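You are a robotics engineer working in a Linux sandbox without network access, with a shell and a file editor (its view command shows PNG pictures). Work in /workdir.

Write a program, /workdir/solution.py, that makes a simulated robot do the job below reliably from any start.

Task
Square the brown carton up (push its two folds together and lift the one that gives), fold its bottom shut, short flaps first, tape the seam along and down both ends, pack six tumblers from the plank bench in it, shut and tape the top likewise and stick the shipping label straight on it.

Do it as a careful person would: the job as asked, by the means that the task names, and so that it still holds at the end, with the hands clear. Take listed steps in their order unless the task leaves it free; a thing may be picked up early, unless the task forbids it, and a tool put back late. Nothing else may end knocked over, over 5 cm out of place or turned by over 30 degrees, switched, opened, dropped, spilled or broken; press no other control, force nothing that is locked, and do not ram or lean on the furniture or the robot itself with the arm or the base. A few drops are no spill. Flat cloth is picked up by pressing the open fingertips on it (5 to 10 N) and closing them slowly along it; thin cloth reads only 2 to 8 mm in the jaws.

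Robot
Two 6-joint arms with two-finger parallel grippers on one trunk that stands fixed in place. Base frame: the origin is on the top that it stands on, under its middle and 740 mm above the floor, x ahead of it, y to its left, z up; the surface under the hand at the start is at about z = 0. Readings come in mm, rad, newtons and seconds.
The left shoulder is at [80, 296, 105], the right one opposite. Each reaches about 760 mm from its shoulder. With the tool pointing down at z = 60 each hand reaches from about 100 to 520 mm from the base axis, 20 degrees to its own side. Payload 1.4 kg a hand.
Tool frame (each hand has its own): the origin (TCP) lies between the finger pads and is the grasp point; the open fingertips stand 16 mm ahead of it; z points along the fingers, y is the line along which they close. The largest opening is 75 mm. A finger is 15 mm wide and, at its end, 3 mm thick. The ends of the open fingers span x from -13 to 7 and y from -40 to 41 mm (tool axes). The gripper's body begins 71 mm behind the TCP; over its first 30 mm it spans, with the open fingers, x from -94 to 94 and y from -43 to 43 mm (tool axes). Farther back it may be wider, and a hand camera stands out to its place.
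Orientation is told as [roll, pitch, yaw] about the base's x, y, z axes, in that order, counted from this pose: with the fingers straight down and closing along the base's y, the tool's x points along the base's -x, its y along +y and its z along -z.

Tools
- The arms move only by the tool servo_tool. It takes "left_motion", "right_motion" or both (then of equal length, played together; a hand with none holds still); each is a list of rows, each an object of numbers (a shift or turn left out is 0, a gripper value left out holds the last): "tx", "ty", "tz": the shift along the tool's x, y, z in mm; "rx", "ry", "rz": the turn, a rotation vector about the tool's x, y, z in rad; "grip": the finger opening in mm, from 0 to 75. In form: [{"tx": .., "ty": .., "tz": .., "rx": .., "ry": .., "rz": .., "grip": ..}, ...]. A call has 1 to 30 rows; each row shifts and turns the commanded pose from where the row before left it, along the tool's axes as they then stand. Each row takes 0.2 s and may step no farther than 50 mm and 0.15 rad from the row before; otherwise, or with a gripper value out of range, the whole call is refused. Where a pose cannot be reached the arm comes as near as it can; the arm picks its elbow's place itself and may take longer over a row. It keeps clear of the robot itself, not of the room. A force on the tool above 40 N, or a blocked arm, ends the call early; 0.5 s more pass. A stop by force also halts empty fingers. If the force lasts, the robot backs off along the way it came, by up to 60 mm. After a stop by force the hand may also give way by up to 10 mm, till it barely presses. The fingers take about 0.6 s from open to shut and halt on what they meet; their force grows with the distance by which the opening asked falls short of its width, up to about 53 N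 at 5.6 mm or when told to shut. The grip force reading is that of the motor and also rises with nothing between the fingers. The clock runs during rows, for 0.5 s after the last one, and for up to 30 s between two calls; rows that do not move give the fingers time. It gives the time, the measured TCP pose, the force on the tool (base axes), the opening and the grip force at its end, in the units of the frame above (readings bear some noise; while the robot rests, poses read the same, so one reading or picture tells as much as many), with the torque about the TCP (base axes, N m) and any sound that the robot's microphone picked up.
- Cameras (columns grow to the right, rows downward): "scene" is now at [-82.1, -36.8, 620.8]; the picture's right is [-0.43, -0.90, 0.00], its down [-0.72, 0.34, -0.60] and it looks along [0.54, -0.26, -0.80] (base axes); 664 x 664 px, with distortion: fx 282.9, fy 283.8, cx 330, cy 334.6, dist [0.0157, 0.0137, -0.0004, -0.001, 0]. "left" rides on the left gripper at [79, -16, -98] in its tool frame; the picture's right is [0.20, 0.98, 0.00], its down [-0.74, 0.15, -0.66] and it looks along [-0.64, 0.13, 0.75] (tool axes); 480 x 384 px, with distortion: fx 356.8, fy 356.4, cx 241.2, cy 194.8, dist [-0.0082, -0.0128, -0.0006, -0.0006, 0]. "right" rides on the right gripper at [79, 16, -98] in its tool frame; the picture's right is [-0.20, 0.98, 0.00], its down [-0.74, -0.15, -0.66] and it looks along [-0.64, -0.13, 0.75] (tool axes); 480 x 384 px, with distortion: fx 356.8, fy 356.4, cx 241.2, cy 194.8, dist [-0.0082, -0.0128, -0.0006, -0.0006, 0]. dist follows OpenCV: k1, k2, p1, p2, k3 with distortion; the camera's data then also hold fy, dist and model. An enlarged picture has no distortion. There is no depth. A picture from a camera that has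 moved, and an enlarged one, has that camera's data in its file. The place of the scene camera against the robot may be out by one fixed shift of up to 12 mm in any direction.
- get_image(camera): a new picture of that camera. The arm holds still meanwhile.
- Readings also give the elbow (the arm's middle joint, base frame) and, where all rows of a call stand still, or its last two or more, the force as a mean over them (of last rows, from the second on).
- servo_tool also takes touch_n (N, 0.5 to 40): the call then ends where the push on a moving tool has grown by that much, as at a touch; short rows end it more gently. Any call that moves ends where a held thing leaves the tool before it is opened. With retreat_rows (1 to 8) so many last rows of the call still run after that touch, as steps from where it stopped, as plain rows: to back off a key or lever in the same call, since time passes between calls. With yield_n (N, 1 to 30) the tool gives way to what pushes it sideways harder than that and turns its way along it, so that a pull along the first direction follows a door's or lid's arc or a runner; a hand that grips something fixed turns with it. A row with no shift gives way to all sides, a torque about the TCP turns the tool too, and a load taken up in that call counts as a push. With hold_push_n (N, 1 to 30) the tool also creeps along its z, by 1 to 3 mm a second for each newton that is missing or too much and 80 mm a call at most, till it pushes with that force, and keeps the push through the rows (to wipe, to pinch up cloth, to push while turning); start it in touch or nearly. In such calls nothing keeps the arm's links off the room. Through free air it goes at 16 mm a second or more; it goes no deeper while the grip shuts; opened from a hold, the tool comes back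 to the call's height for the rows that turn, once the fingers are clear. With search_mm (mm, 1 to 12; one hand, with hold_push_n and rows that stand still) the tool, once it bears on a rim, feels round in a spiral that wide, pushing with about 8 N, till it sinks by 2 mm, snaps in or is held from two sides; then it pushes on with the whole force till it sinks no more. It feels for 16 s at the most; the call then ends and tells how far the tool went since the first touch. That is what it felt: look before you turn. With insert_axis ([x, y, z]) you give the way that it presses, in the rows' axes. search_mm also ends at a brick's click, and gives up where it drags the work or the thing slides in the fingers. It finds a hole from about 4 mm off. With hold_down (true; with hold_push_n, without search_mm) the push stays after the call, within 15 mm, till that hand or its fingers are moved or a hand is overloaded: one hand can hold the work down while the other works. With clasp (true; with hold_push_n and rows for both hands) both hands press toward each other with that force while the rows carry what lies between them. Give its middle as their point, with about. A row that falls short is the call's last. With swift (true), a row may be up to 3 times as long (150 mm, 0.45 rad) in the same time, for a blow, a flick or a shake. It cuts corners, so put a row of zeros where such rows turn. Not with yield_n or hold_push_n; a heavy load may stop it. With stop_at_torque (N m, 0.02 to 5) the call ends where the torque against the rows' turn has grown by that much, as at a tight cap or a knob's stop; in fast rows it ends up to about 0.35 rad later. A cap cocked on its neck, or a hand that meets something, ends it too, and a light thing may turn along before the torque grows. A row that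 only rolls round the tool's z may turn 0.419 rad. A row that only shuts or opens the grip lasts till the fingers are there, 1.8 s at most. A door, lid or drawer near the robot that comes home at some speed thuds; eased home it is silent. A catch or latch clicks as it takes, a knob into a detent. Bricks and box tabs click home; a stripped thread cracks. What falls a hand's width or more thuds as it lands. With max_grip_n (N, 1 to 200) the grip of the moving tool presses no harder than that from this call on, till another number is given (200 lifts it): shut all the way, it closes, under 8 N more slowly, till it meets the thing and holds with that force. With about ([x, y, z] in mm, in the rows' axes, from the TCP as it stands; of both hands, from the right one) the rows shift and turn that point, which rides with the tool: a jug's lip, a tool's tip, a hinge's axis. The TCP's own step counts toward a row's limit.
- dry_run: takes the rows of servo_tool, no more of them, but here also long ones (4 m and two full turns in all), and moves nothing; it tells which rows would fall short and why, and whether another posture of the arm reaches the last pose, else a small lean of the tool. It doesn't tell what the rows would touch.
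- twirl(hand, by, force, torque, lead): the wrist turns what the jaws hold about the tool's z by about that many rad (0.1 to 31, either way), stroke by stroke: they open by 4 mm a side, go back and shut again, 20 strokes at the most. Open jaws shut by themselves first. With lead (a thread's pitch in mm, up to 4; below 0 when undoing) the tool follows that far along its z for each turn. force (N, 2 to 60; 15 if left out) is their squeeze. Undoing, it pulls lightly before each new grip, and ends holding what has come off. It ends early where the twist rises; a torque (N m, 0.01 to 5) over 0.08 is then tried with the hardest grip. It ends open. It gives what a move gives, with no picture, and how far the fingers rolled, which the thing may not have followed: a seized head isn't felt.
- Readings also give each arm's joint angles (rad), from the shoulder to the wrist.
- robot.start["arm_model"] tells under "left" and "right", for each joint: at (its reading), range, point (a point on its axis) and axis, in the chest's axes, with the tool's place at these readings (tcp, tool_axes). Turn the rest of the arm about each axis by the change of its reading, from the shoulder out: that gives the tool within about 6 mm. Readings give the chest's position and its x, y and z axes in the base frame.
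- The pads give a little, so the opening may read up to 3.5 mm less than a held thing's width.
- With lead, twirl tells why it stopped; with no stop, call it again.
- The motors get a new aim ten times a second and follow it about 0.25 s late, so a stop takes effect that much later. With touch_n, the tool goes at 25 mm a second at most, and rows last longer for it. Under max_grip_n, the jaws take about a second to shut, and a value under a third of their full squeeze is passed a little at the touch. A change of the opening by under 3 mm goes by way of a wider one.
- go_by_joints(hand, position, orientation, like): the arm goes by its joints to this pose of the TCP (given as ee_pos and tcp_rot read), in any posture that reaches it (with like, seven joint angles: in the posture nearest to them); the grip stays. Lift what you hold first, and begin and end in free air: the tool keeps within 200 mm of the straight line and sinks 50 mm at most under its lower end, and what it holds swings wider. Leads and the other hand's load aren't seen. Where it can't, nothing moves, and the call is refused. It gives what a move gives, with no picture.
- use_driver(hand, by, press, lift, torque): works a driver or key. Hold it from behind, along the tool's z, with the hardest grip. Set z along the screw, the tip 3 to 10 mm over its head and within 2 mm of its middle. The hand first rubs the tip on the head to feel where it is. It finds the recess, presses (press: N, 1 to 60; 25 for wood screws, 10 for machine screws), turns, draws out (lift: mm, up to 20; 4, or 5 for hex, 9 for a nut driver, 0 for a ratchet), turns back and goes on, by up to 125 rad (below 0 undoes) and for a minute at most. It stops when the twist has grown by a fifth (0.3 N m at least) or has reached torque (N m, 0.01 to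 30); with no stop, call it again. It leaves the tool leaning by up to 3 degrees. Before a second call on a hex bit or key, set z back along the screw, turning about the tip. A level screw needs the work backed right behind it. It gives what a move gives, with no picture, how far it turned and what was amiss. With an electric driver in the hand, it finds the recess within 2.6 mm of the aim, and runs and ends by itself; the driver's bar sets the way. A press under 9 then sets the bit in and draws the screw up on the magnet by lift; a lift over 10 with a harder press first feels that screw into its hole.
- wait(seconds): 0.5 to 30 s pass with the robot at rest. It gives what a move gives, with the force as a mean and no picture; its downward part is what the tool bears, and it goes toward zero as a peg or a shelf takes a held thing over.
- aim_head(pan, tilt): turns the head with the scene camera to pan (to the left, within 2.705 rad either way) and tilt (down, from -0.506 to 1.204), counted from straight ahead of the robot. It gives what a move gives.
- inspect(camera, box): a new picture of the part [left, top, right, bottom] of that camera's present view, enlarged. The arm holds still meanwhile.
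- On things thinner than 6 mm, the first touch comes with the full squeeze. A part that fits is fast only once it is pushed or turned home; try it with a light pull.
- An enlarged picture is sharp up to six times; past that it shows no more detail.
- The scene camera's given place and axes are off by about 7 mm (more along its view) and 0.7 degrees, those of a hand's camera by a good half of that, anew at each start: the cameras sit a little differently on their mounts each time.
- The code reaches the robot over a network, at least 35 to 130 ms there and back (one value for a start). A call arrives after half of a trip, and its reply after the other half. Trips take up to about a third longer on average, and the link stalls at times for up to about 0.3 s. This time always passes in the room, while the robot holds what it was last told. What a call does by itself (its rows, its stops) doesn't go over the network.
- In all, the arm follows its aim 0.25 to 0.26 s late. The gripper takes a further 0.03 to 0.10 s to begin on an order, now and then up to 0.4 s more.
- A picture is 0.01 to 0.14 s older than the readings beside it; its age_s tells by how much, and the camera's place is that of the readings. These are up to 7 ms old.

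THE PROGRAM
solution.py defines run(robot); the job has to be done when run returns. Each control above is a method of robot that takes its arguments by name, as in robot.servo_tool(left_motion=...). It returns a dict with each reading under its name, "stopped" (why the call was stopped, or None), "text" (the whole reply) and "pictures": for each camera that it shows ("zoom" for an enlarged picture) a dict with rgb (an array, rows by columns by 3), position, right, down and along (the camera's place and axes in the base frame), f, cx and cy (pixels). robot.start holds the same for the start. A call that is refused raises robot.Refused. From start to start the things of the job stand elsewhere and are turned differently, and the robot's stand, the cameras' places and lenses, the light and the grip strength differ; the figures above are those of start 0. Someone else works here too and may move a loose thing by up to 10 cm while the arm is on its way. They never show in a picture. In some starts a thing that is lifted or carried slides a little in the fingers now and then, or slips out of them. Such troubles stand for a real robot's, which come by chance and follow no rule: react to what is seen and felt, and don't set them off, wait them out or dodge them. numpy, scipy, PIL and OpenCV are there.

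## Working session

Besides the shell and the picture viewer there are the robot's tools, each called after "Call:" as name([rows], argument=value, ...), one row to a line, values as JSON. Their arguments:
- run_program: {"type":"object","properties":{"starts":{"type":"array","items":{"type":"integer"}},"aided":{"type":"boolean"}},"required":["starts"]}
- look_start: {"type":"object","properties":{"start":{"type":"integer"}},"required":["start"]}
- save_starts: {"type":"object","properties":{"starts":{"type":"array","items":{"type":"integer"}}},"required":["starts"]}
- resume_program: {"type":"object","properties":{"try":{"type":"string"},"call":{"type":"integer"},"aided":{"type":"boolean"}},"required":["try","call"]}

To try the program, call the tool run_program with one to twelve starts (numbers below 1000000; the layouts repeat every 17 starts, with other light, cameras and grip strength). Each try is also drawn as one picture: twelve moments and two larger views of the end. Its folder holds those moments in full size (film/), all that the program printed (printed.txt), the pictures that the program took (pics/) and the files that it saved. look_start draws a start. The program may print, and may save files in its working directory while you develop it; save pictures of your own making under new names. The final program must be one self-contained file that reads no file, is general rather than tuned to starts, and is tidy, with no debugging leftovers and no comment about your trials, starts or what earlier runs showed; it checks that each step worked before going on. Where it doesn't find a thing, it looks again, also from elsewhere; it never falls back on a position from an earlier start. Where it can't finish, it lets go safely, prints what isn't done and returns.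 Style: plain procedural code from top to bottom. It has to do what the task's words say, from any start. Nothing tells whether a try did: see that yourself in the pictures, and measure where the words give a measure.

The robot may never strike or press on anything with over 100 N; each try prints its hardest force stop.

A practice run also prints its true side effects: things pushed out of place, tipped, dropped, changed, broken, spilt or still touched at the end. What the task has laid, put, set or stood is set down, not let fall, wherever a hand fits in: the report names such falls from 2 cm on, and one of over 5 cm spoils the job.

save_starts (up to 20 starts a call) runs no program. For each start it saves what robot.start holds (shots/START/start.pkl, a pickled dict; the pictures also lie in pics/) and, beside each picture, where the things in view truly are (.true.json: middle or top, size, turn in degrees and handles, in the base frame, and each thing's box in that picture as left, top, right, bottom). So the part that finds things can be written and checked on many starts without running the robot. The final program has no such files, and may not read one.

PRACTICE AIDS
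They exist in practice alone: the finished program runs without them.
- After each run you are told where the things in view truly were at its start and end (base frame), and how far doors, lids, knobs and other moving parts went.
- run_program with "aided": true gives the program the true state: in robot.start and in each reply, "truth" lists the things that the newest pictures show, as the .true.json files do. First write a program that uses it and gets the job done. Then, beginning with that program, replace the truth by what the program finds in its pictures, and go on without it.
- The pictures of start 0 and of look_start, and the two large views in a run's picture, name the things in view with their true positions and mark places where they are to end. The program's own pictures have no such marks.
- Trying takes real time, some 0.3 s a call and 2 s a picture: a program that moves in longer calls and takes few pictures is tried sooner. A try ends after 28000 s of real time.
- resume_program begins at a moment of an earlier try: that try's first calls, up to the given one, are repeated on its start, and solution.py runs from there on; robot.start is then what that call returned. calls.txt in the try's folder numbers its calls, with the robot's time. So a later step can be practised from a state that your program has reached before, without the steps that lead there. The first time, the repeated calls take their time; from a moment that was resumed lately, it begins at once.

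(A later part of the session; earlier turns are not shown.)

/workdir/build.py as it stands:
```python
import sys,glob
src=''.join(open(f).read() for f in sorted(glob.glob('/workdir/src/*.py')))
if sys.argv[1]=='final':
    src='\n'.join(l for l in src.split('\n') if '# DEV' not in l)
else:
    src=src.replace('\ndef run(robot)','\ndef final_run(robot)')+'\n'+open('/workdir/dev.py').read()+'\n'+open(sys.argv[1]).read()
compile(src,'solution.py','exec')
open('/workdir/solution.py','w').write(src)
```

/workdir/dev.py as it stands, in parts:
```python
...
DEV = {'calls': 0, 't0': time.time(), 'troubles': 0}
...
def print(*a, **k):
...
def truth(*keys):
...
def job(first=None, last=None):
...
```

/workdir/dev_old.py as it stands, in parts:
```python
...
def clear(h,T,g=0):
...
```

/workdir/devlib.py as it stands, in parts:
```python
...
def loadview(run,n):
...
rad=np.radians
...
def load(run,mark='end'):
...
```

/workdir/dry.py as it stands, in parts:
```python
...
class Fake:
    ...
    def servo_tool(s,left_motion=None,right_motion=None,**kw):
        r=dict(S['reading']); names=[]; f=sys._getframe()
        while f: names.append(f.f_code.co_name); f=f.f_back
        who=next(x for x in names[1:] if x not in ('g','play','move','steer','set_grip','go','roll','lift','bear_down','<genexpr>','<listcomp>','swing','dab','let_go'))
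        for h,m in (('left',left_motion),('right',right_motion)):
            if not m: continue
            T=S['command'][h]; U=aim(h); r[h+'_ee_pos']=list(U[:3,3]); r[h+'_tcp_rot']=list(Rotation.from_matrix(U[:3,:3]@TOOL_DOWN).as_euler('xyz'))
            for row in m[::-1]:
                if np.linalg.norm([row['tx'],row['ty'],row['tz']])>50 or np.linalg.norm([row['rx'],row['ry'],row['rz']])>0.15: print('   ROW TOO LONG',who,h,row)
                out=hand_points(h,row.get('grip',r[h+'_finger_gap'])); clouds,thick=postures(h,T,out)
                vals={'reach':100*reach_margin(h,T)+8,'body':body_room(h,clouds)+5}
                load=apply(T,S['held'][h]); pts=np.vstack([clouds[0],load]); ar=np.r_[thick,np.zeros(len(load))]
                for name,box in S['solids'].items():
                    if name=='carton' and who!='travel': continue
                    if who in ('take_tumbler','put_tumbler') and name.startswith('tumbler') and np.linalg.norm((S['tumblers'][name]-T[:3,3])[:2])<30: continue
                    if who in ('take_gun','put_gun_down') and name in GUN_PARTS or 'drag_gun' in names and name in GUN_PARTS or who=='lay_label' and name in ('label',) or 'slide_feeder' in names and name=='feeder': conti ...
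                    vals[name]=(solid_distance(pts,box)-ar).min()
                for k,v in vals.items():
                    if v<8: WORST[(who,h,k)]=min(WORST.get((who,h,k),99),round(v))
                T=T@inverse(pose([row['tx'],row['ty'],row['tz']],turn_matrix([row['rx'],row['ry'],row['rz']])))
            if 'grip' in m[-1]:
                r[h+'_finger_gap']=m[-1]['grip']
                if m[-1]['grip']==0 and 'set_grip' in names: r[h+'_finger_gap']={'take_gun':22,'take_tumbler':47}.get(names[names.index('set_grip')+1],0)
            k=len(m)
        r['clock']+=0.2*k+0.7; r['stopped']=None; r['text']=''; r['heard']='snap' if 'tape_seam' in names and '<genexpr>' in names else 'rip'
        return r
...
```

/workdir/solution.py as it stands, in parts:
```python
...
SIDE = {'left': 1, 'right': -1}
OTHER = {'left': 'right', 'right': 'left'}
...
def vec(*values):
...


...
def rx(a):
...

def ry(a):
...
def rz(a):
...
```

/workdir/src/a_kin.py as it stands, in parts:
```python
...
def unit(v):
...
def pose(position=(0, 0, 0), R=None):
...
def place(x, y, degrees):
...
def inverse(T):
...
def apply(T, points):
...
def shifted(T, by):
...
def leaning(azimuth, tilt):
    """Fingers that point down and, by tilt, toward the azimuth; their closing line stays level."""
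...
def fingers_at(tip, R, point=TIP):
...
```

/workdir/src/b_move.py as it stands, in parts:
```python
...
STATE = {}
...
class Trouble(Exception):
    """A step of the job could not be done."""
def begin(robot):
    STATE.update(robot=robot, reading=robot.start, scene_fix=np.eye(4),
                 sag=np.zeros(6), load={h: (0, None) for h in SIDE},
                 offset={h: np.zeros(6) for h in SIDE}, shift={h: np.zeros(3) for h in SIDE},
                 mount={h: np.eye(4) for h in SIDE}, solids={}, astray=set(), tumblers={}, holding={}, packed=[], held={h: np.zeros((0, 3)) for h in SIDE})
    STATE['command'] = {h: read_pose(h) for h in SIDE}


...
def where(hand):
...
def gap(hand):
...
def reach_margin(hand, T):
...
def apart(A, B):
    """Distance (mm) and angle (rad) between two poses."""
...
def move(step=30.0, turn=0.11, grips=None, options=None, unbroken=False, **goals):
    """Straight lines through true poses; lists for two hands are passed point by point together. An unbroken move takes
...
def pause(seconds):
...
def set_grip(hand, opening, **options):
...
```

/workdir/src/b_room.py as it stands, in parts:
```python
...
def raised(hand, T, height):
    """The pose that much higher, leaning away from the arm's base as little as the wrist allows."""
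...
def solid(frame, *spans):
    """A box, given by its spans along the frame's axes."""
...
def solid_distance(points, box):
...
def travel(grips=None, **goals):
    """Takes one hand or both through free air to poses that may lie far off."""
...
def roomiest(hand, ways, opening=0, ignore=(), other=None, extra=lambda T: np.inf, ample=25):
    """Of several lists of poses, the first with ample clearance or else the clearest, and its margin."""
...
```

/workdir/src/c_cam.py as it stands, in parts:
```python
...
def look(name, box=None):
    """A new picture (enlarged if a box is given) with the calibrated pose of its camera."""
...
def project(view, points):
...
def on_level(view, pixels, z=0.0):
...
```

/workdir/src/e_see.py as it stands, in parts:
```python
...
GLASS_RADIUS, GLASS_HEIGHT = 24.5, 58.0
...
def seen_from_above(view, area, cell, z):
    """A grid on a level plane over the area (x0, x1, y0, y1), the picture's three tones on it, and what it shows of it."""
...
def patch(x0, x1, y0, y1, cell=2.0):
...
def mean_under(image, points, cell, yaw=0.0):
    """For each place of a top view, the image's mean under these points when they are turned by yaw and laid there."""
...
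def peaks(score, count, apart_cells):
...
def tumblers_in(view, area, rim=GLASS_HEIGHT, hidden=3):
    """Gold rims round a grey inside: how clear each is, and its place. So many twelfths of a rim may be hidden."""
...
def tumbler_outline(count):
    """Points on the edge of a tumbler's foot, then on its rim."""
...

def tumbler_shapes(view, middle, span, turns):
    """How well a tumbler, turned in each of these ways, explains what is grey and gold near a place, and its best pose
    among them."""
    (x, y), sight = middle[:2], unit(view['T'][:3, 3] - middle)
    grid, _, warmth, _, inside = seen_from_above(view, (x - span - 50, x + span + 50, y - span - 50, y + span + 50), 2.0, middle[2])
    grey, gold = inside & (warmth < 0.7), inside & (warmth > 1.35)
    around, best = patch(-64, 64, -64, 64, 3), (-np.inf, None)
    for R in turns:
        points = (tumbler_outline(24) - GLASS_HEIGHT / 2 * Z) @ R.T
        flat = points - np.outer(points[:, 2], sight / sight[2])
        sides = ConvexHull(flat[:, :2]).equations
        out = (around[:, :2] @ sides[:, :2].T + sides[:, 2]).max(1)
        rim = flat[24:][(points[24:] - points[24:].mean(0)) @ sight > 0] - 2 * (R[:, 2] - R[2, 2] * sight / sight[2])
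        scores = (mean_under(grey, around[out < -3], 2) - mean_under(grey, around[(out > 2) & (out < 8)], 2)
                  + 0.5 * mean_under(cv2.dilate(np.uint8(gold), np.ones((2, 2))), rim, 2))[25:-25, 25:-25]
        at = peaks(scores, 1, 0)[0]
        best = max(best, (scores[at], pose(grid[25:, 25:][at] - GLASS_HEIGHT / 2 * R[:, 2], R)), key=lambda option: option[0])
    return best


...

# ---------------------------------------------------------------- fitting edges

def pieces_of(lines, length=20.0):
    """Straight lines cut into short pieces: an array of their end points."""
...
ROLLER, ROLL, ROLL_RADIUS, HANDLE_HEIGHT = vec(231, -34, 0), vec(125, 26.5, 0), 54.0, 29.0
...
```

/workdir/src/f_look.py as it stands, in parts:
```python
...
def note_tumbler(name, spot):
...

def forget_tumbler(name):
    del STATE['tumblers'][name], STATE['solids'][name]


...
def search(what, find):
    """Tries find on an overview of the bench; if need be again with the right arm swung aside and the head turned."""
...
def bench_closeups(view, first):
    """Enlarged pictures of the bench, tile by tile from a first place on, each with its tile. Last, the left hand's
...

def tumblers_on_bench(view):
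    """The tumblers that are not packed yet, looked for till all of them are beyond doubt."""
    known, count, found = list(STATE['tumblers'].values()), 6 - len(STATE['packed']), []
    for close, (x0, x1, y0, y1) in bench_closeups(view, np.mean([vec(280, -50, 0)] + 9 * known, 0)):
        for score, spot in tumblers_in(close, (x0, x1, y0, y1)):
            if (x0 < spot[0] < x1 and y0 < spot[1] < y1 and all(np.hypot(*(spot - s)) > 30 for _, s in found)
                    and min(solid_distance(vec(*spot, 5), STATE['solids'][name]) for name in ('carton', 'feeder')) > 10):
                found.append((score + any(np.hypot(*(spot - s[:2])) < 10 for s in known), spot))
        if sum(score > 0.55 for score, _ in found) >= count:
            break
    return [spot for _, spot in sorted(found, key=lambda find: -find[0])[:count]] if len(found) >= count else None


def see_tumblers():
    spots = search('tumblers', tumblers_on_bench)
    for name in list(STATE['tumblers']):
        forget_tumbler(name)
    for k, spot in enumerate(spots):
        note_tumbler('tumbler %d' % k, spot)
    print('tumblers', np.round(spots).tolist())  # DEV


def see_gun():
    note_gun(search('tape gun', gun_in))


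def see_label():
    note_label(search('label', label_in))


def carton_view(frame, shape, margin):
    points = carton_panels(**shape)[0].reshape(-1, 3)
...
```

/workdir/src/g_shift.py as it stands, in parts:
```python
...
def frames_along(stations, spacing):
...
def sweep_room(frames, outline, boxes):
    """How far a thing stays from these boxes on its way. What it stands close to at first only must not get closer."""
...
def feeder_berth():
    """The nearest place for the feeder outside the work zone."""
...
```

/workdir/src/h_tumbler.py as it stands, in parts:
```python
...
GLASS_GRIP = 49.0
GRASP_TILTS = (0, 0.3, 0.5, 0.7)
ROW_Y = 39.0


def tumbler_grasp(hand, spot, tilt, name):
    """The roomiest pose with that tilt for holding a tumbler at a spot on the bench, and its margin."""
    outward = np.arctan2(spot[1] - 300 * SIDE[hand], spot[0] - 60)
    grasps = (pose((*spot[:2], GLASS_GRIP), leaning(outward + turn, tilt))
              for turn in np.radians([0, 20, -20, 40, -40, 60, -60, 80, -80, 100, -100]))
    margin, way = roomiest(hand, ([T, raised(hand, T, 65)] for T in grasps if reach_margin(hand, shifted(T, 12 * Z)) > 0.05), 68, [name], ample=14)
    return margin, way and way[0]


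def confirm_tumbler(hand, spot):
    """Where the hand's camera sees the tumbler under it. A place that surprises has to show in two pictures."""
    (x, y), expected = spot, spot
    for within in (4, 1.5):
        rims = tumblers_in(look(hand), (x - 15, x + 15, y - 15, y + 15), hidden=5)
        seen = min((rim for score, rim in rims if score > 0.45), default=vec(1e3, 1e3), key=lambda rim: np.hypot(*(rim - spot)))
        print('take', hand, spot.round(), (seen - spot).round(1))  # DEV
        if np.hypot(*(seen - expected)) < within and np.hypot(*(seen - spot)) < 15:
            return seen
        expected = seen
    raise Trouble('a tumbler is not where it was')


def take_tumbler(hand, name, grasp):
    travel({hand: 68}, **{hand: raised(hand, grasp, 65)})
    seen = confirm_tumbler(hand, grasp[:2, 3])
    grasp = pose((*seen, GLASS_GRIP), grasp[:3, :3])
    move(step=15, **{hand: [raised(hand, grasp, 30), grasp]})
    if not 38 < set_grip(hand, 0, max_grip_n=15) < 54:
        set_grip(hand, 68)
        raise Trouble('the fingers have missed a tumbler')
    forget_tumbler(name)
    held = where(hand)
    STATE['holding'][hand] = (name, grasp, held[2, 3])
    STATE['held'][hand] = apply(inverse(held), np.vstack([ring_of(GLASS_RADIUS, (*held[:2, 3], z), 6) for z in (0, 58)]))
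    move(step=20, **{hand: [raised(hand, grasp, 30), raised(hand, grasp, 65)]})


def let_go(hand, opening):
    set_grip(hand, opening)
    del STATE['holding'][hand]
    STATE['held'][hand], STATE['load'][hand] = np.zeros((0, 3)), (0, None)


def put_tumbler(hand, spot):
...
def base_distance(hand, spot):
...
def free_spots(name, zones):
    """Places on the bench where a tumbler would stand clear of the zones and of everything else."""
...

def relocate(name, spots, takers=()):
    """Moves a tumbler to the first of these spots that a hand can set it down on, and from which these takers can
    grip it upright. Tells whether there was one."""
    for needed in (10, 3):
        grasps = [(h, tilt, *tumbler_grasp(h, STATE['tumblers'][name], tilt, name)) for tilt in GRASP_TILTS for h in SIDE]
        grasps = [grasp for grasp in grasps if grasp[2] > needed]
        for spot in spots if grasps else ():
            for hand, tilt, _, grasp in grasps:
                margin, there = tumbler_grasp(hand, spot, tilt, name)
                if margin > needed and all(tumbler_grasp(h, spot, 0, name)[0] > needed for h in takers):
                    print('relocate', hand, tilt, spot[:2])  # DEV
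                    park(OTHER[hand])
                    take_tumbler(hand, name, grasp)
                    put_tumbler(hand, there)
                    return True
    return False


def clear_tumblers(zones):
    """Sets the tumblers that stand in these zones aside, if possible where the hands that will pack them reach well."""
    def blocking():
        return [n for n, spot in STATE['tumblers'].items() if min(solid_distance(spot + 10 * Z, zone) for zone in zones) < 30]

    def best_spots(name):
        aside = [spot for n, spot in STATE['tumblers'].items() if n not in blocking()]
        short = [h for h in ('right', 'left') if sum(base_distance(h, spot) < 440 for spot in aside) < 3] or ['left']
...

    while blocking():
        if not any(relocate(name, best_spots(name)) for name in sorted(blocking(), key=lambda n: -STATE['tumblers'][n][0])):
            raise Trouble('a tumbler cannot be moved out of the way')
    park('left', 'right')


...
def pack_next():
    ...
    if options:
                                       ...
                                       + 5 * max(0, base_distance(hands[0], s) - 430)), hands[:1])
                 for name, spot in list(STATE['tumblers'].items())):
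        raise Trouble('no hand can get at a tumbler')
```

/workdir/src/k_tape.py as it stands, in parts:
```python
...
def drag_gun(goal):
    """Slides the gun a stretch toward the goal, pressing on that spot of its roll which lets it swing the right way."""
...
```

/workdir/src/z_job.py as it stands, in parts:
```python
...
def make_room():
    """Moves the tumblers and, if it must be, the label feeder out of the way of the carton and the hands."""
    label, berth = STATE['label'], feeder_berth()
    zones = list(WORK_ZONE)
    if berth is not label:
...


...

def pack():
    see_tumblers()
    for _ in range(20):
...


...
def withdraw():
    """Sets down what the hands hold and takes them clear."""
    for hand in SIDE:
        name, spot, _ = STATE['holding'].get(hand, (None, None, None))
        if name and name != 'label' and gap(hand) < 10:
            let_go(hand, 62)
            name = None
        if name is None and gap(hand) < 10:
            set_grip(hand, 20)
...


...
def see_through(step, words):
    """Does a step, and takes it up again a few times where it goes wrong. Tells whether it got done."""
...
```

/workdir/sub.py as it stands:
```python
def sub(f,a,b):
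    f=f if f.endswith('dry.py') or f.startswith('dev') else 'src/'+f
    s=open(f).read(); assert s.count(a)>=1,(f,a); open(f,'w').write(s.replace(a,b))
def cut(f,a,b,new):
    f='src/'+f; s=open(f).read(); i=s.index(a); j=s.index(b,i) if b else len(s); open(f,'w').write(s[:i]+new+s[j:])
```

View /workdir/v/a.png

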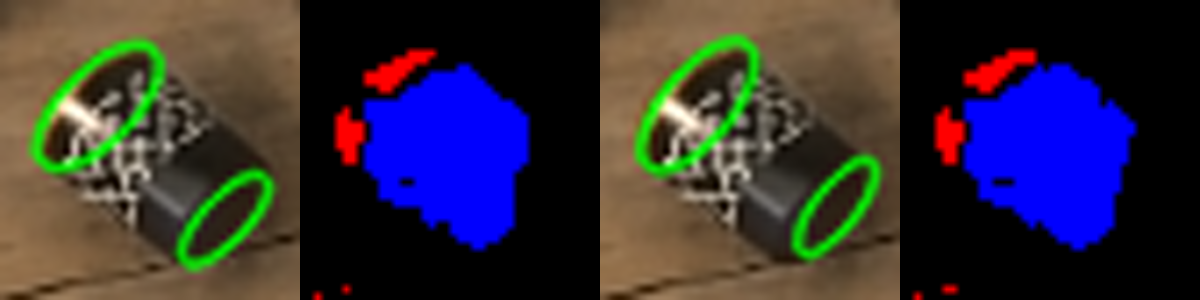

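```bash
cd /workdir; cat > t.py <<'E'
from sub import sub, cut
cut('e_see.py','def tumbler_shapes(','''

# ---------------------------------------------------------------- fitting edges''','''def tumbler_shapes(view, middle, span, turns, count=1):
    """The best poses near a place for a tumbler that is turned in one of these ways, and how well each explains what is
    dark and what is gold in the picture."""
    (x, y), sight = middle[:2], unit(view['T'][:3, 3] - middle)
    grid, light, warmth, _, inside = seen_from_above(view, (x - span - 50, x + span + 50, y - span - 50, y + span + 50), 2.0, middle[2])
    dark = inside & ((warmth < 0.7) | (light < np.median(light) - 0.55))
    gold, around, scores = cv2.dilate(np.uint8(inside & (warmth > 1.35)), np.ones((2, 2))), patch(-64, 64, -64, 64, 3), []
    for R in turns:
        points = (tumbler_outline(24) - GLASS_HEIGHT / 2 * Z) @ R.T
        flat = points - np.outer(points[:, 2], sight / sight[2])
        sides = ConvexHull(flat[:, :2]).equations
        out = (around[:, :2] @ sides[:, :2].T + sides[:, 2]).max(1)
        rim = flat[24:][(points[24:] - points[24:].mean(0)) @ sight > 0] - 2 * (R[:, 2] - R[2, 2] * sight / sight[2])
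        scores.append(mean_under(dark, around[out < -3], 2) - mean_under(dark, around[(out > 2) & (out < 8)], 2) + 0.5 * mean_under(gold, rim, 2))
    scores = np.array(scores)[:, 25:-25, 25:-25]
    best = [(at, turns[scores.argmax(0)[at]]) for at in peaks(scores.max(0), count, 20)]
    return [(scores.max(0)[at], pose(grid[25:, 25:][at] - GLASS_HEIGHT / 2 * R[:, 2], R)) for at, R in best]


def fallen_in(view, spot, span):
    """The poses of the tumblers that lie on their sides near a spot: origin in the foot, z toward the rim."""
    turns, found = [rz(yaw) @ ry(1.48) for yaw in np.radians(np.arange(0, 360, 5))], []
    for score, frame in tumbler_shapes(view, vec(*spot[:2], 21), span, turns[::3], 1 + span // 30):
        if score > 0.75:
            score, frame = tumbler_shapes(view, apply(frame, GLASS_HEIGHT / 2 * Z), 12, turns)[0]
            standing = tumbler_shapes(view, vec(*apply(frame, GLASS_HEIGHT / 2 * Z)[:2], GLASS_HEIGHT / 2), 24, [np.eye(3)])[0][0]
            print('fallen', apply(frame, 29 * Z).round(), np.degrees(np.arctan2(frame[1, 2], frame[0, 2])).round(), round(score, 2), round(standing, 2))  # DEV
            found += [frame] * bool(score > max(1, standing + 0.05))
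    return found
''')
sub('b_move.py',"tumblers={}, holding","tumblers={}, fallen={}, holding")
sub('f_look.py','''def forget_tumbler(name):
    del STATE['tumblers'][name], STATE['solids'][name]
''','''def note_fallen(name, frame):
    STATE['fallen'][name] = frame
    STATE['solids'][name] = solid(frame, (-23, 23), (-23, 23), (0, GLASS_HEIGHT))


def forget_tumbler(name):
    for kind in ('tumblers', 'fallen', 'solids'):
        STATE[kind].pop(name, None)
''')
cut('f_look.py','def tumblers_on_bench(view):','def see_gun():','''def tumblers_on_bench(view):
    """The poses of the tumblers that are not packed yet, looked for till all of them are beyond doubt. Fallen ones are
    looked for only where one is missed."""
    known, count, found = list(STATE['tumblers'].values()), 6 - len(STATE['packed']), []
    for close, (x0, x1, y0, y1) in bench_closeups(view, np.mean([vec(280, -50, 0)] + 9 * known, 0)):
        fallen = fallen_in(close, vec(x0 + x1, y0 + y1) / 2, 140) if STATE.get('missed') else []
        for score, frame in [(2, T) for T in fallen] + [(score, pose((*spot, 0))) for score, spot in tumblers_in(close, (x0, x1, y0, y1))]:
            rim = on_level(close, project(close, apply(frame, GLASS_HEIGHT * Z)), GLASS_HEIGHT)[0]
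            middle = apply(frame, GLASS_HEIGHT / 2 * Z)
            if (x0 < middle[0] < x1 and y0 < middle[1] < y1 and all(np.linalg.norm(rim - other) > 30 for _, other, _ in found)
                    and min(solid_distance(vec(*middle[:2], 5), STATE['solids'][name]) for name in ('carton', 'feeder')) > 10):
                found.append((score + any(np.hypot(*(middle - spot)[:2]) < 10 for spot in known), rim, frame))
        if sum(score > 0.55 for score, _, _ in found) >= count:
            break
    STATE['missed'] = len(found) < count
    return None if STATE['missed'] else [frame for _, _, frame in sorted(found, key=lambda find: -find[0])[:count]]


def see_tumblers():
    frames = search('tumblers', tumblers_on_bench)
    for name in [*STATE['tumblers'], *STATE['fallen']]:
        forget_tumbler(name)
    for k, frame in enumerate(frames):
        if frame[2, 2] > 0.5:
            note_tumbler('tumbler %d' % k, frame[:3, 3])
        else:
            note_fallen('tumbler %d' % k, frame)
    print('tumblers', [T[:2, 3].round().tolist() for T in frames], list(STATE['fallen']))  # DEV


''')
sub('f_look.py',"    see_tumblers()\n    see_gun()\n","    see_gun()\n")
cut('h_tumbler.py','def tumbler_grasp(','def confirm_tumbler','''def tumbler_grasp(hand, spot, tilt, name):
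    """The roomiest pose with that tilt for holding a tumbler at a spot on the bench, and its margin."""
    if 'label' in STATE['solids'] and solid_distance(vec(*spot[:2], 5), STATE['solids']['label']) < 28:
        return -np.inf, None
    outward = np.arctan2(spot[1] - 300 * SIDE[hand], spot[0] - 60)
    grasps = (pose((*spot[:2], GLASS_GRIP), leaning(outward + turn, tilt))
              for turn in np.radians([0, 20, -20, 40, -40, 60, -60, 80, -80, 100, -100]))
    margin, way = roomiest(hand, ([T, raised(hand, T, 25), raised(hand, T, 65)] for T in grasps
                                  if reach_margin(hand, shifted(T, 12 * Z)) > 0.05), 68, [name], ample=14)
    return margin, way and way[0]


''')
cut('h_tumbler.py','def take_tumbler(','def let_go(','''def grip_tumbler(hand, name, grasp, frame, rest):
    """Grips the tumbler that has that pose, and lifts it. With the hand at rest, it would stand on the bench."""
    move(step=15, **{hand: [raised(hand, grasp, 30), grasp]})
    if not 38 < set_grip(hand, 0, max_grip_n=15) < 54:
        set_grip(hand, 68)
        raise Trouble('the fingers have missed a tumbler')
    forget_tumbler(name)
    STATE['holding'][hand] = (name, rest, rest[2, 3] + (inverse(frame) @ where(hand))[2, 3] - (inverse(frame) @ grasp)[2, 3])
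    STATE['held'][hand] = apply(inverse(grasp) @ frame, tumbler_outline(6))
    move(step=20, **{hand: [raised(hand, grasp, 30), raised(hand, grasp, 65)]})


def take_tumbler(hand, name, grasp):
    travel({hand: 68}, **{hand: raised(hand, grasp, 65)})
    move(step=20, **{hand: raised(hand, grasp, 40)})
    seen = confirm_tumbler(hand, grasp[:2, 3])
    grasp = pose((*seen, GLASS_GRIP), grasp[:3, :3])
    grip_tumbler(hand, name, grasp, pose((*seen, 0)), grasp)


''')
sub('h_tumbler.py','''def relocate(name, spots, takers=()):''','''def standing_spot(hand, name, hold):
    """Where the hand, holding a fallen tumbler so, can stand it on the bench: the margin and the hand's pose."""
    spots = sorted(free_spots(name, []), key=lambda spot: abs(base_distance(hand, spot) - 380) + np.linalg.norm(spot - STATE['fallen'][name][:3, 3]) / 3)
    poses = (place(*spot[:2], yaw) @ hold for spot in spots[:40] for yaw in range(0, 360, 30))
    margin, way = roomiest(hand, ([T, raised(hand, T, 65)] for T in poses if reach_margin(hand, shifted(T, 10 * Z)) > 0.1), 68, [name], ample=12)
    return margin, way and way[0]


def stand_up(name):
    """Grips a fallen tumbler across, the hand tilted along it, and turns it upright. Where no such grip has room, it is
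    first laid down elsewhere with its rim toward the arm."""
    def grasps(frame, tilts):
        heading = np.arctan2(frame[1, 2], frame[0, 2])
        return ([T, raised(hand, T, 30), raised(hand, T, 70)] for T in (
            pose(apply(frame, 42 * Z) + 2 * Z, leaning(heading + turn, tilt)) for turn, tilt in tilts) if reach_margin(hand, shifted(T, 10 * Z)) > 0.07)

    frame, turning = STATE['fallen'][name], [(np.pi, 0.9), (0, -0.6)]
    for tilts in (turning, [(turn, tilt) for tilt in (0, 0.35, 0.6) for turn in (np.pi, 0)]):
        for hand in sorted(SIDE, key=lambda h: abs(base_distance(h, frame[:3, 3]) - 400)):
            margin, way = roomiest(hand, grasps(frame, tilts), 68, [name], ample=10)
            if margin < 2:
                continue
            hold = inverse(frame) @ way[0]
            if tilts is turning:
                margin, rest = standing_spot(hand, name, hold)
            else:
                spots = sorted(free_spots(name, []), key=lambda spot: abs(base_distance(hand, spot) - 450))[:40]
                lying = (pose(spot + frame[2, 3] * Z, rz(np.arctan2(300 * SIDE[hand] - spot[1], 60 - spot[0]) + turn) @ ry(1.48))
                         for spot in spots for turn in (0, 0.6, -0.6))
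                margin, there = roomiest(hand, ([T @ hold, *way] for T in lying for way in grasps(T, turning[:1])), 68, [name], ample=10)
                rest = there and there[0]
            print('stand up', hand, tilts is turning, margin)  # DEV
            if margin < 2:
                continue
            park(OTHER[hand])
            travel({hand: 68}, **{hand: way[2]})
            seen = fallen_in(look(hand), apply(frame, GLASS_HEIGHT / 2 * Z), 16)
            if not seen or apart(seen[0], frame)[1] > 0.35:
                STATE['missed'] = True
                raise Trouble('a fallen tumbler is not where it was')
            grip_tumbler(hand, name, seen[0] @ hold, seen[0], rest)
            return put_tumbler(hand, rest)
    raise Trouble('no hand can stand a fallen tumbler up')


def gather_tumblers():
    """Finds the tumblers that are not packed yet, and stands up any that has fallen over."""
    for _ in range(6):
        see_tumblers()
        if not STATE['fallen']:
            return
        stand_up(next(iter(STATE['fallen'])))
        STATE['missed'] = True
    raise Trouble('a tumbler does not stay upright')


def pull_free(name):
    """Takes a tumbler's wall loosely between the fingertips and slides it out of a tight spot. Tells whether it could."""
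    spot, boxes = STATE['tumblers'][name], [box for other, box in STATE['solids'].items() if other != name]
    for far, heading, hand, turn in itertools.product((40, 70), np.radians(np.arange(0, 360, 30)), SIDE, (np.pi / 2, -np.pi / 2)):
        shift = far * rz(heading)[:, 0]
        fork = fingers_at(spot + 22 * unit(shift) + 56 * Z, leaning(heading + turn, 0), vec(-5, 0, 0))
        way = [raised(hand, fork, 60), shifted(fork, 20 * Z), fork, shifted(fork, shift), shifted(fork, shift + 20 * Z)]
        if (roomiest(hand, [way], 20, [name])[0] > 4 and sweep_room(frames_along([pose(spot), pose(spot + shift)], 20), tumbler_outline(12), boxes) > 12
                and max(tumbler_grasp(hand, spot + shift, tilt, name)[0] for tilt in GRASP_TILTS[:2]) > 10):
            print('pull free', hand, spot, shift)  # DEV
            park(OTHER[hand])
            travel({hand: 68}, **{hand: way[0]})
            fix = vec(*confirm_tumbler(hand, spot[:2]), 0) - spot
            way = [shifted(T, fix) for T in way]
            set_grip(hand, 20, max_grip_n=200)
            move(step=10, **{hand: way[1:3]})
            set_grip(hand, 8)
            move(step=6, **{hand: way[3]})
            set_grip(hand, 18)
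            move(step=10, **{hand: [way[4], raised(hand, way[4], 40)]})
            note_tumbler(name, spot + fix + shift)
            return True
    return False


def relocate(name, spots, takers=()):''')
sub('h_tumbler.py','''    while blocking():
        if not any(relocate(name, best_spots(name)) for name in sorted(blocking(), key=lambda n: -STATE['tumblers'][n][0])):
            raise''','''    while names := sorted(blocking(), key=lambda n: -STATE['tumblers'][n][0]):
        if not any(relocate(name, best_spots(name)) for name in names) and not any(pull_free(name) for name in names if not grippable(name)):
            raise''')
sub('h_tumbler.py','''def confirm_tumbler(hand''','''def grippable(name):
    return any(tumbler_grasp(hand, STATE['tumblers'][name], tilt, name)[0] > 3 for tilt in GRASP_TILTS for hand in SIDE)


def confirm_tumbler(hand''')
sub('h_tumbler.py','''                 for name, spot in list(STATE['tumblers'].items())):
        raise Trouble('no hand can get at a tumbler')''','''                 for name, spot in list(STATE['tumblers'].items())):
        if not any(pull_free(name) for name in list(STATE['tumblers']) if not grippable(name)):
            raise Trouble('no hand can get at a tumbler')''')
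sub('z_job.py',"    label, berth = STATE['label'], feeder_berth()\n","    gather_tumblers()\n    label, berth = STATE['label'], feeder_berth()\n")
sub('z_job.py',"    see_tumblers()\n    clear_tumblers(zones)\n","    gather_tumblers()\n    clear_tumblers(zones)\n")
sub('z_job.py',"def pack():\n    see_tumblers()","def pack():\n    gather_tumblers()")
sub('z_job.py',"FLAT)\n            see_tumblers()\n","FLAT)\n")
sub('z_job.py','''        if name and name != 'label' and gap(hand) < 10:
            let_go(hand, 62)
            name = None
''','''        if name and name != 'label' and (gap(hand) < 10 or 'left the tool' in str(stopped)):
            let_go(hand, 62)
            name, STATE['missed'] = None, True
''')
sub('z_job.py','''    """Sets down what the hands hold and takes them clear."""
''','''    """Sets down what the hands hold and takes them clear."""
    stopped = STATE['reading'].get('stopped')
''')
s=open('dry.py').read().replace("{'take_gun':22,'take_tumbler':47}","{'take_gun':22,'grip_tumbler':47}").replace("('take_tumbler','put_tumbler')","('take_tumbler','grip_tumbler','put_tumbler')"); open('dry.py','w').write(s)
E
python3 t.py; cat > t2.py <<'E'
from devlib import *
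import time
r='084_start10'; load(r,'trouble2')
for c in (127,131,133):
    v=loadview(r,c); t=time.time(); f=fallen_in(v,vec(300,135),140); print(c,len(f),time.time()-t)
# feasibility of standing up, over places and headings
STATE['fallen']={}; STATE['holding']={}
class Done(Exception): pass
def park(*a): raise Done
import devlib
devlib.park=park; devlib.print=lambda *a: LOG.append(a)
for x,y in ((289,56),(200,0),(430,-30),(250,330),(520,250),(420,-350),(150,-50),(600,50)):
    row=''
    for yaw in range(0,360,30):
        LOG=[]; t=time.time()
        note_fallen('f',pose((x,y,18),rz(rad(yaw))@ry(1.48))@pose((0,0,-29)))
        try: stand_up('f')
        except Done: row+=' %s%s'%(LOG[-1][1][0],'1' if LOG[-1][2] else '2')
        except Trouble: row+=' --'
    print((x,y),row,round(time.time()-t,1))
E
python3 t2.py
```

```text
fallen [288.  55.  21.] 40.0 1.36 0.75
fallen [168. 197.  21.] 55.0 1.19 1.23
fallen [370. 221.  21.] 35.0 1.17 1.25
fallen [390. 139.  21.] 25.0 0.92 1.11
fallen [160.  89.  21.] 65.0 1.06 1.13
127 1 2.023634672164917
fallen [288.  53.  21.] 40.0 1.38 0.77
fallen [168. 197.  21.] 50.0 1.11 1.21
fallen [156.  89.  21.] 50.0 1.04 1.15
fallen [390. 139.  21.] 25.0 0.71 1.12
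fallen [368. 221.  21.] 30.0 1.02 1.27
131 1 1.7647764682769775
fallen [288.  55.  21.] 40.0 1.35 0.79
fallen [394. 143.  21.] -160.0 0.64 0.96
fallen [172. 197.  21.] 70.0 1.01 1.25
fallen [372. 225.  21.] -145.0 1.0 1.21
fallen [160.  91.  21.] -130.0 0.95 1.12
133 1 1.849156379699707
(289, 56)  -- l2 l2 l1 l2 r1 l1 r1 r2 r2 r1 r1 0.0
(200, 0)  -- -- l1 l2 l2 l2 -- -- -- r2 r2 -- 0.2
(430, -30)  -- -- -- l2 l1 r1 r1 r2 r2 r1 r1 r2 1.3
(250, 330)  l1 l1 l1 l1 l1 l2 -- l2 l1 l1 l2 -- 0.9
(520, 250)  -- -- l2 l1 l1 l1 l2 l2 l1 l2 -- -- 1.0
(420, -350)  -- -- r2 r1 r2 r2 r2 r1 r2 r2 -- -- 1.1
(150, -50)  -- -- -- -- -- -- -- -- -- -- -- -- 0.2
(600, 50)  -- -- -- -- l1 -- l1 l1 r1 -- -- -- 0.0
```

```bash
cd /workdir; cat > t.py <<'E'
from sub import sub, cut
cut('h_tumbler.py','def standing_spot(','def gather_tumblers','''def side_grasps(hand, frame, name, tilts):
    """The roomiest of these (turn, tilt) for gripping a fallen tumbler across: the margin and the hand's pose."""
    heading, middle = np.arctan2(frame[1, 2], frame[0, 2]), apply(frame, 42 * Z) + 2 * Z
    poses = (pose(middle, leaning(heading + turn, tilt)) for turn, tilt in tilts)
    margin, way = roomiest(hand, ([T, raised(hand, T, 30), raised(hand, T, 70)] for T in poses
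                                  if reach_margin(hand, shifted(T, 10 * Z)) > 0.07), 68, [name], ample=10)
    return margin, way and way[0]


def resting_pose(hand, name, hold, upright):
    """Where the hand that holds a fallen tumbler so can stand it on the bench, or else lay it down so that a hand can."""
    frame = STATE['fallen'][name]
    spots = sorted(free_spots(name, []), key=lambda spot: abs(base_distance(hand, spot) - 400) + np.linalg.norm(spot - frame[:3, 3]) / 3)
    for spot, yaw in itertools.product(spots[:80:2], range(0, 360, 30)):
        there = place(*spot[:2], yaw) @ (np.eye(4) if upright else pose((-29, 0, frame[2, 3]), ry(1.48)))
        T = there @ hold
        if (reach_margin(hand, shifted(T, 10 * Z)) > 0.1 and roomiest(hand, [[T, raised(hand, T, 65)]], 68, [name])[0] > 10
                and (upright or any(side_grasps(h, there, name, RIGHTING)[0] >= 10 for h in SIDE))):
            return T
    return None


def stand_up(name):
    """Grips a fallen tumbler across, the hand tilted along it, and turns it upright. Where no such grip has room, it is
    first laid down elsewhere."""
    frame = STATE['fallen'][name]
    for tilts, hand in itertools.product((RIGHTING, [(turn, tilt) for tilt in (0, 0.35, 0.7) for turn in (np.pi, 0)]), SIDE):
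        margin, grasp = side_grasps(hand, frame, name, tilts)
        rest = resting_pose(hand, name, inverse(frame) @ grasp, tilts is RIGHTING) if margin > 2 else None
        if rest is not None:
            print('stand up', hand, tilts is RIGHTING, margin)  # DEV
            park(OTHER[hand])
            travel({hand: 68}, **{hand: raised(hand, grasp, 70)})
            seen = fallen_in(look(hand), apply(frame, GLASS_HEIGHT / 2 * Z), 16)
            if not seen or apart(seen[0], frame)[1] > 0.35:
                raise Trouble('a fallen tumbler is not where it was')
            grip_tumbler(hand, name, seen[0] @ inverse(frame) @ grasp, seen[0], rest)
            return put_tumbler(hand, rest)
    raise Trouble('no hand can stand a fallen tumbler up')


''')
sub('h_tumbler.py',"ROW_Y = 39.0\n","RIGHTING = [(np.pi, 0.9), (0, -0.6), (np.pi, 0.65), (0, -0.5)]\nROW_Y = 39.0\n")
sub('h_tumbler.py',"""        stand_up(next(iter(STATE['fallen'])))
        STATE['missed'] = True
""","""        STATE['missed'] = True
        stand_up(next(iter(STATE['fallen'])))
""")
E
python3 t.py; sed -i "s/^for c in (127,131,133):/for c in ():/; s/^STATE\['fallen'\]={};/STATE['fallen']={}; STATE['solids'].pop('carton'); [forget_tumbler(n) for n in list(STATE['tumblers'])];/" t2.py; python3 t2.py
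```

```text
(289, 56)  l2 l1 l1 l2 l2 r1 l1 l1 l1 l2 r1 r1 0.0
(200, 0)  l1 l1 l1 l2 l2 r1 l2 l1 l2 l2 r1 l2 0.2
(430, -30)  l2 l2 l1 l2 l2 r1 l2 l2 l2 l2 l2 l2 0.1
(250, 330)  l1 l1 l1 l1 l1 l2 -- l2 r1 l1 l1 l1 0.0
(520, 250)  l2 l2 l2 l1 l1 l2 l2 l2 l1 l2 l2 l2 0.1
(420, -350)  r2 r2 r2 r2 r2 r2 r2 r2 r1 r2 r2 r2 0.2
(150, -50)  l1 l1 l2 l2 l2 r2 l2 l2 l2 l2 l2 r1 0.1
(600, 50)  l2 -- -- -- l2 l2 r1 l1 r1 -- l2 l2 0.1
```

```bash
cd /workdir; sed -i 's/RIGHTING = .*/RIGHTING = [(np.pi, 0.9), (0, -0.6), (np.pi, 0.72)]/' src/h_tumbler.py; cat > e.py <<'E'
def tt(): look('scene'); print('   truth', [(t['centre'],t.get('tilt')) for t in truth('tumbler')])
def experiment(robot):
    DEV['halt']=4
    job(None,'survey'); gather_tumblers()
    if base_distance('right',apply(STATE['gun'],ROLL))>700:
        for name in list(STATE['tumblers'])[:2]:
            try: pull_free(name)
            except Trouble as e: print('While',e); withdraw()
            park('left','right'); gather_tumblers(); tt()
        for k in range(2):
            g=STATE['gun']; drag_gun(shifted(g,130*unit((vec(60,-300,0)-g[:3,3])*[1,1,0])))
            see_through(return_gun,'back')
        return
    for k in range(5):
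        opts=[(tumbler_grasp('left',s,0,n),n) for n,s in STATE['tumblers'].items()]
        (m,grasp),name=max(opts,key=lambda o:o[0][0])
        try:
            take_tumbler('left',name,grasp)
            sp=sorted(free_spots(name,[]),key=lambda s:-min(110,min(solid_distance(s+5*Z,b) for b in STATE['solids'].values()))+abs(base_distance('left',s)-330)/5)[0]
            out=np.arctan2(sp[1]-300,sp[0]-60)
            travel(left=pose(sp+100*Z,leaning(out+(0,1.0,-1.0,0.5,-0.5)[k],0.9) if k<3 else leaning(out,0.3)@rx(0.9*(-1)**k)))
            let_go('left',68); pause(1.5); STATE['missed']=True; note_tumbler(name,sp); park('left'); tt()
        except Trouble as e: print('While',e); withdraw()
        see_through(gather_tumblers,'gather'); tt()
E
python3 build.py e.py; LAST=make_room ./dd 0 7 | tail -12
```

```text
relocate right 0 [ 500. -440.]
relocate left 0 [360. 240.]
== make_room cpu 8 sim 97 grip_tumbler.r.label=6
##### 7
route 22.0 19
relocate right 0 [ 480. -200.]
relocate right 0 [ 420. -120.]
relocate right 0 [400. -20.]
relocate left 0.3 [380.  80.]
relocate right 0.3 [ 520. -120.]
relocate left 0.5 [460. 120.]
== make_room cpu 7 sim 107 
```

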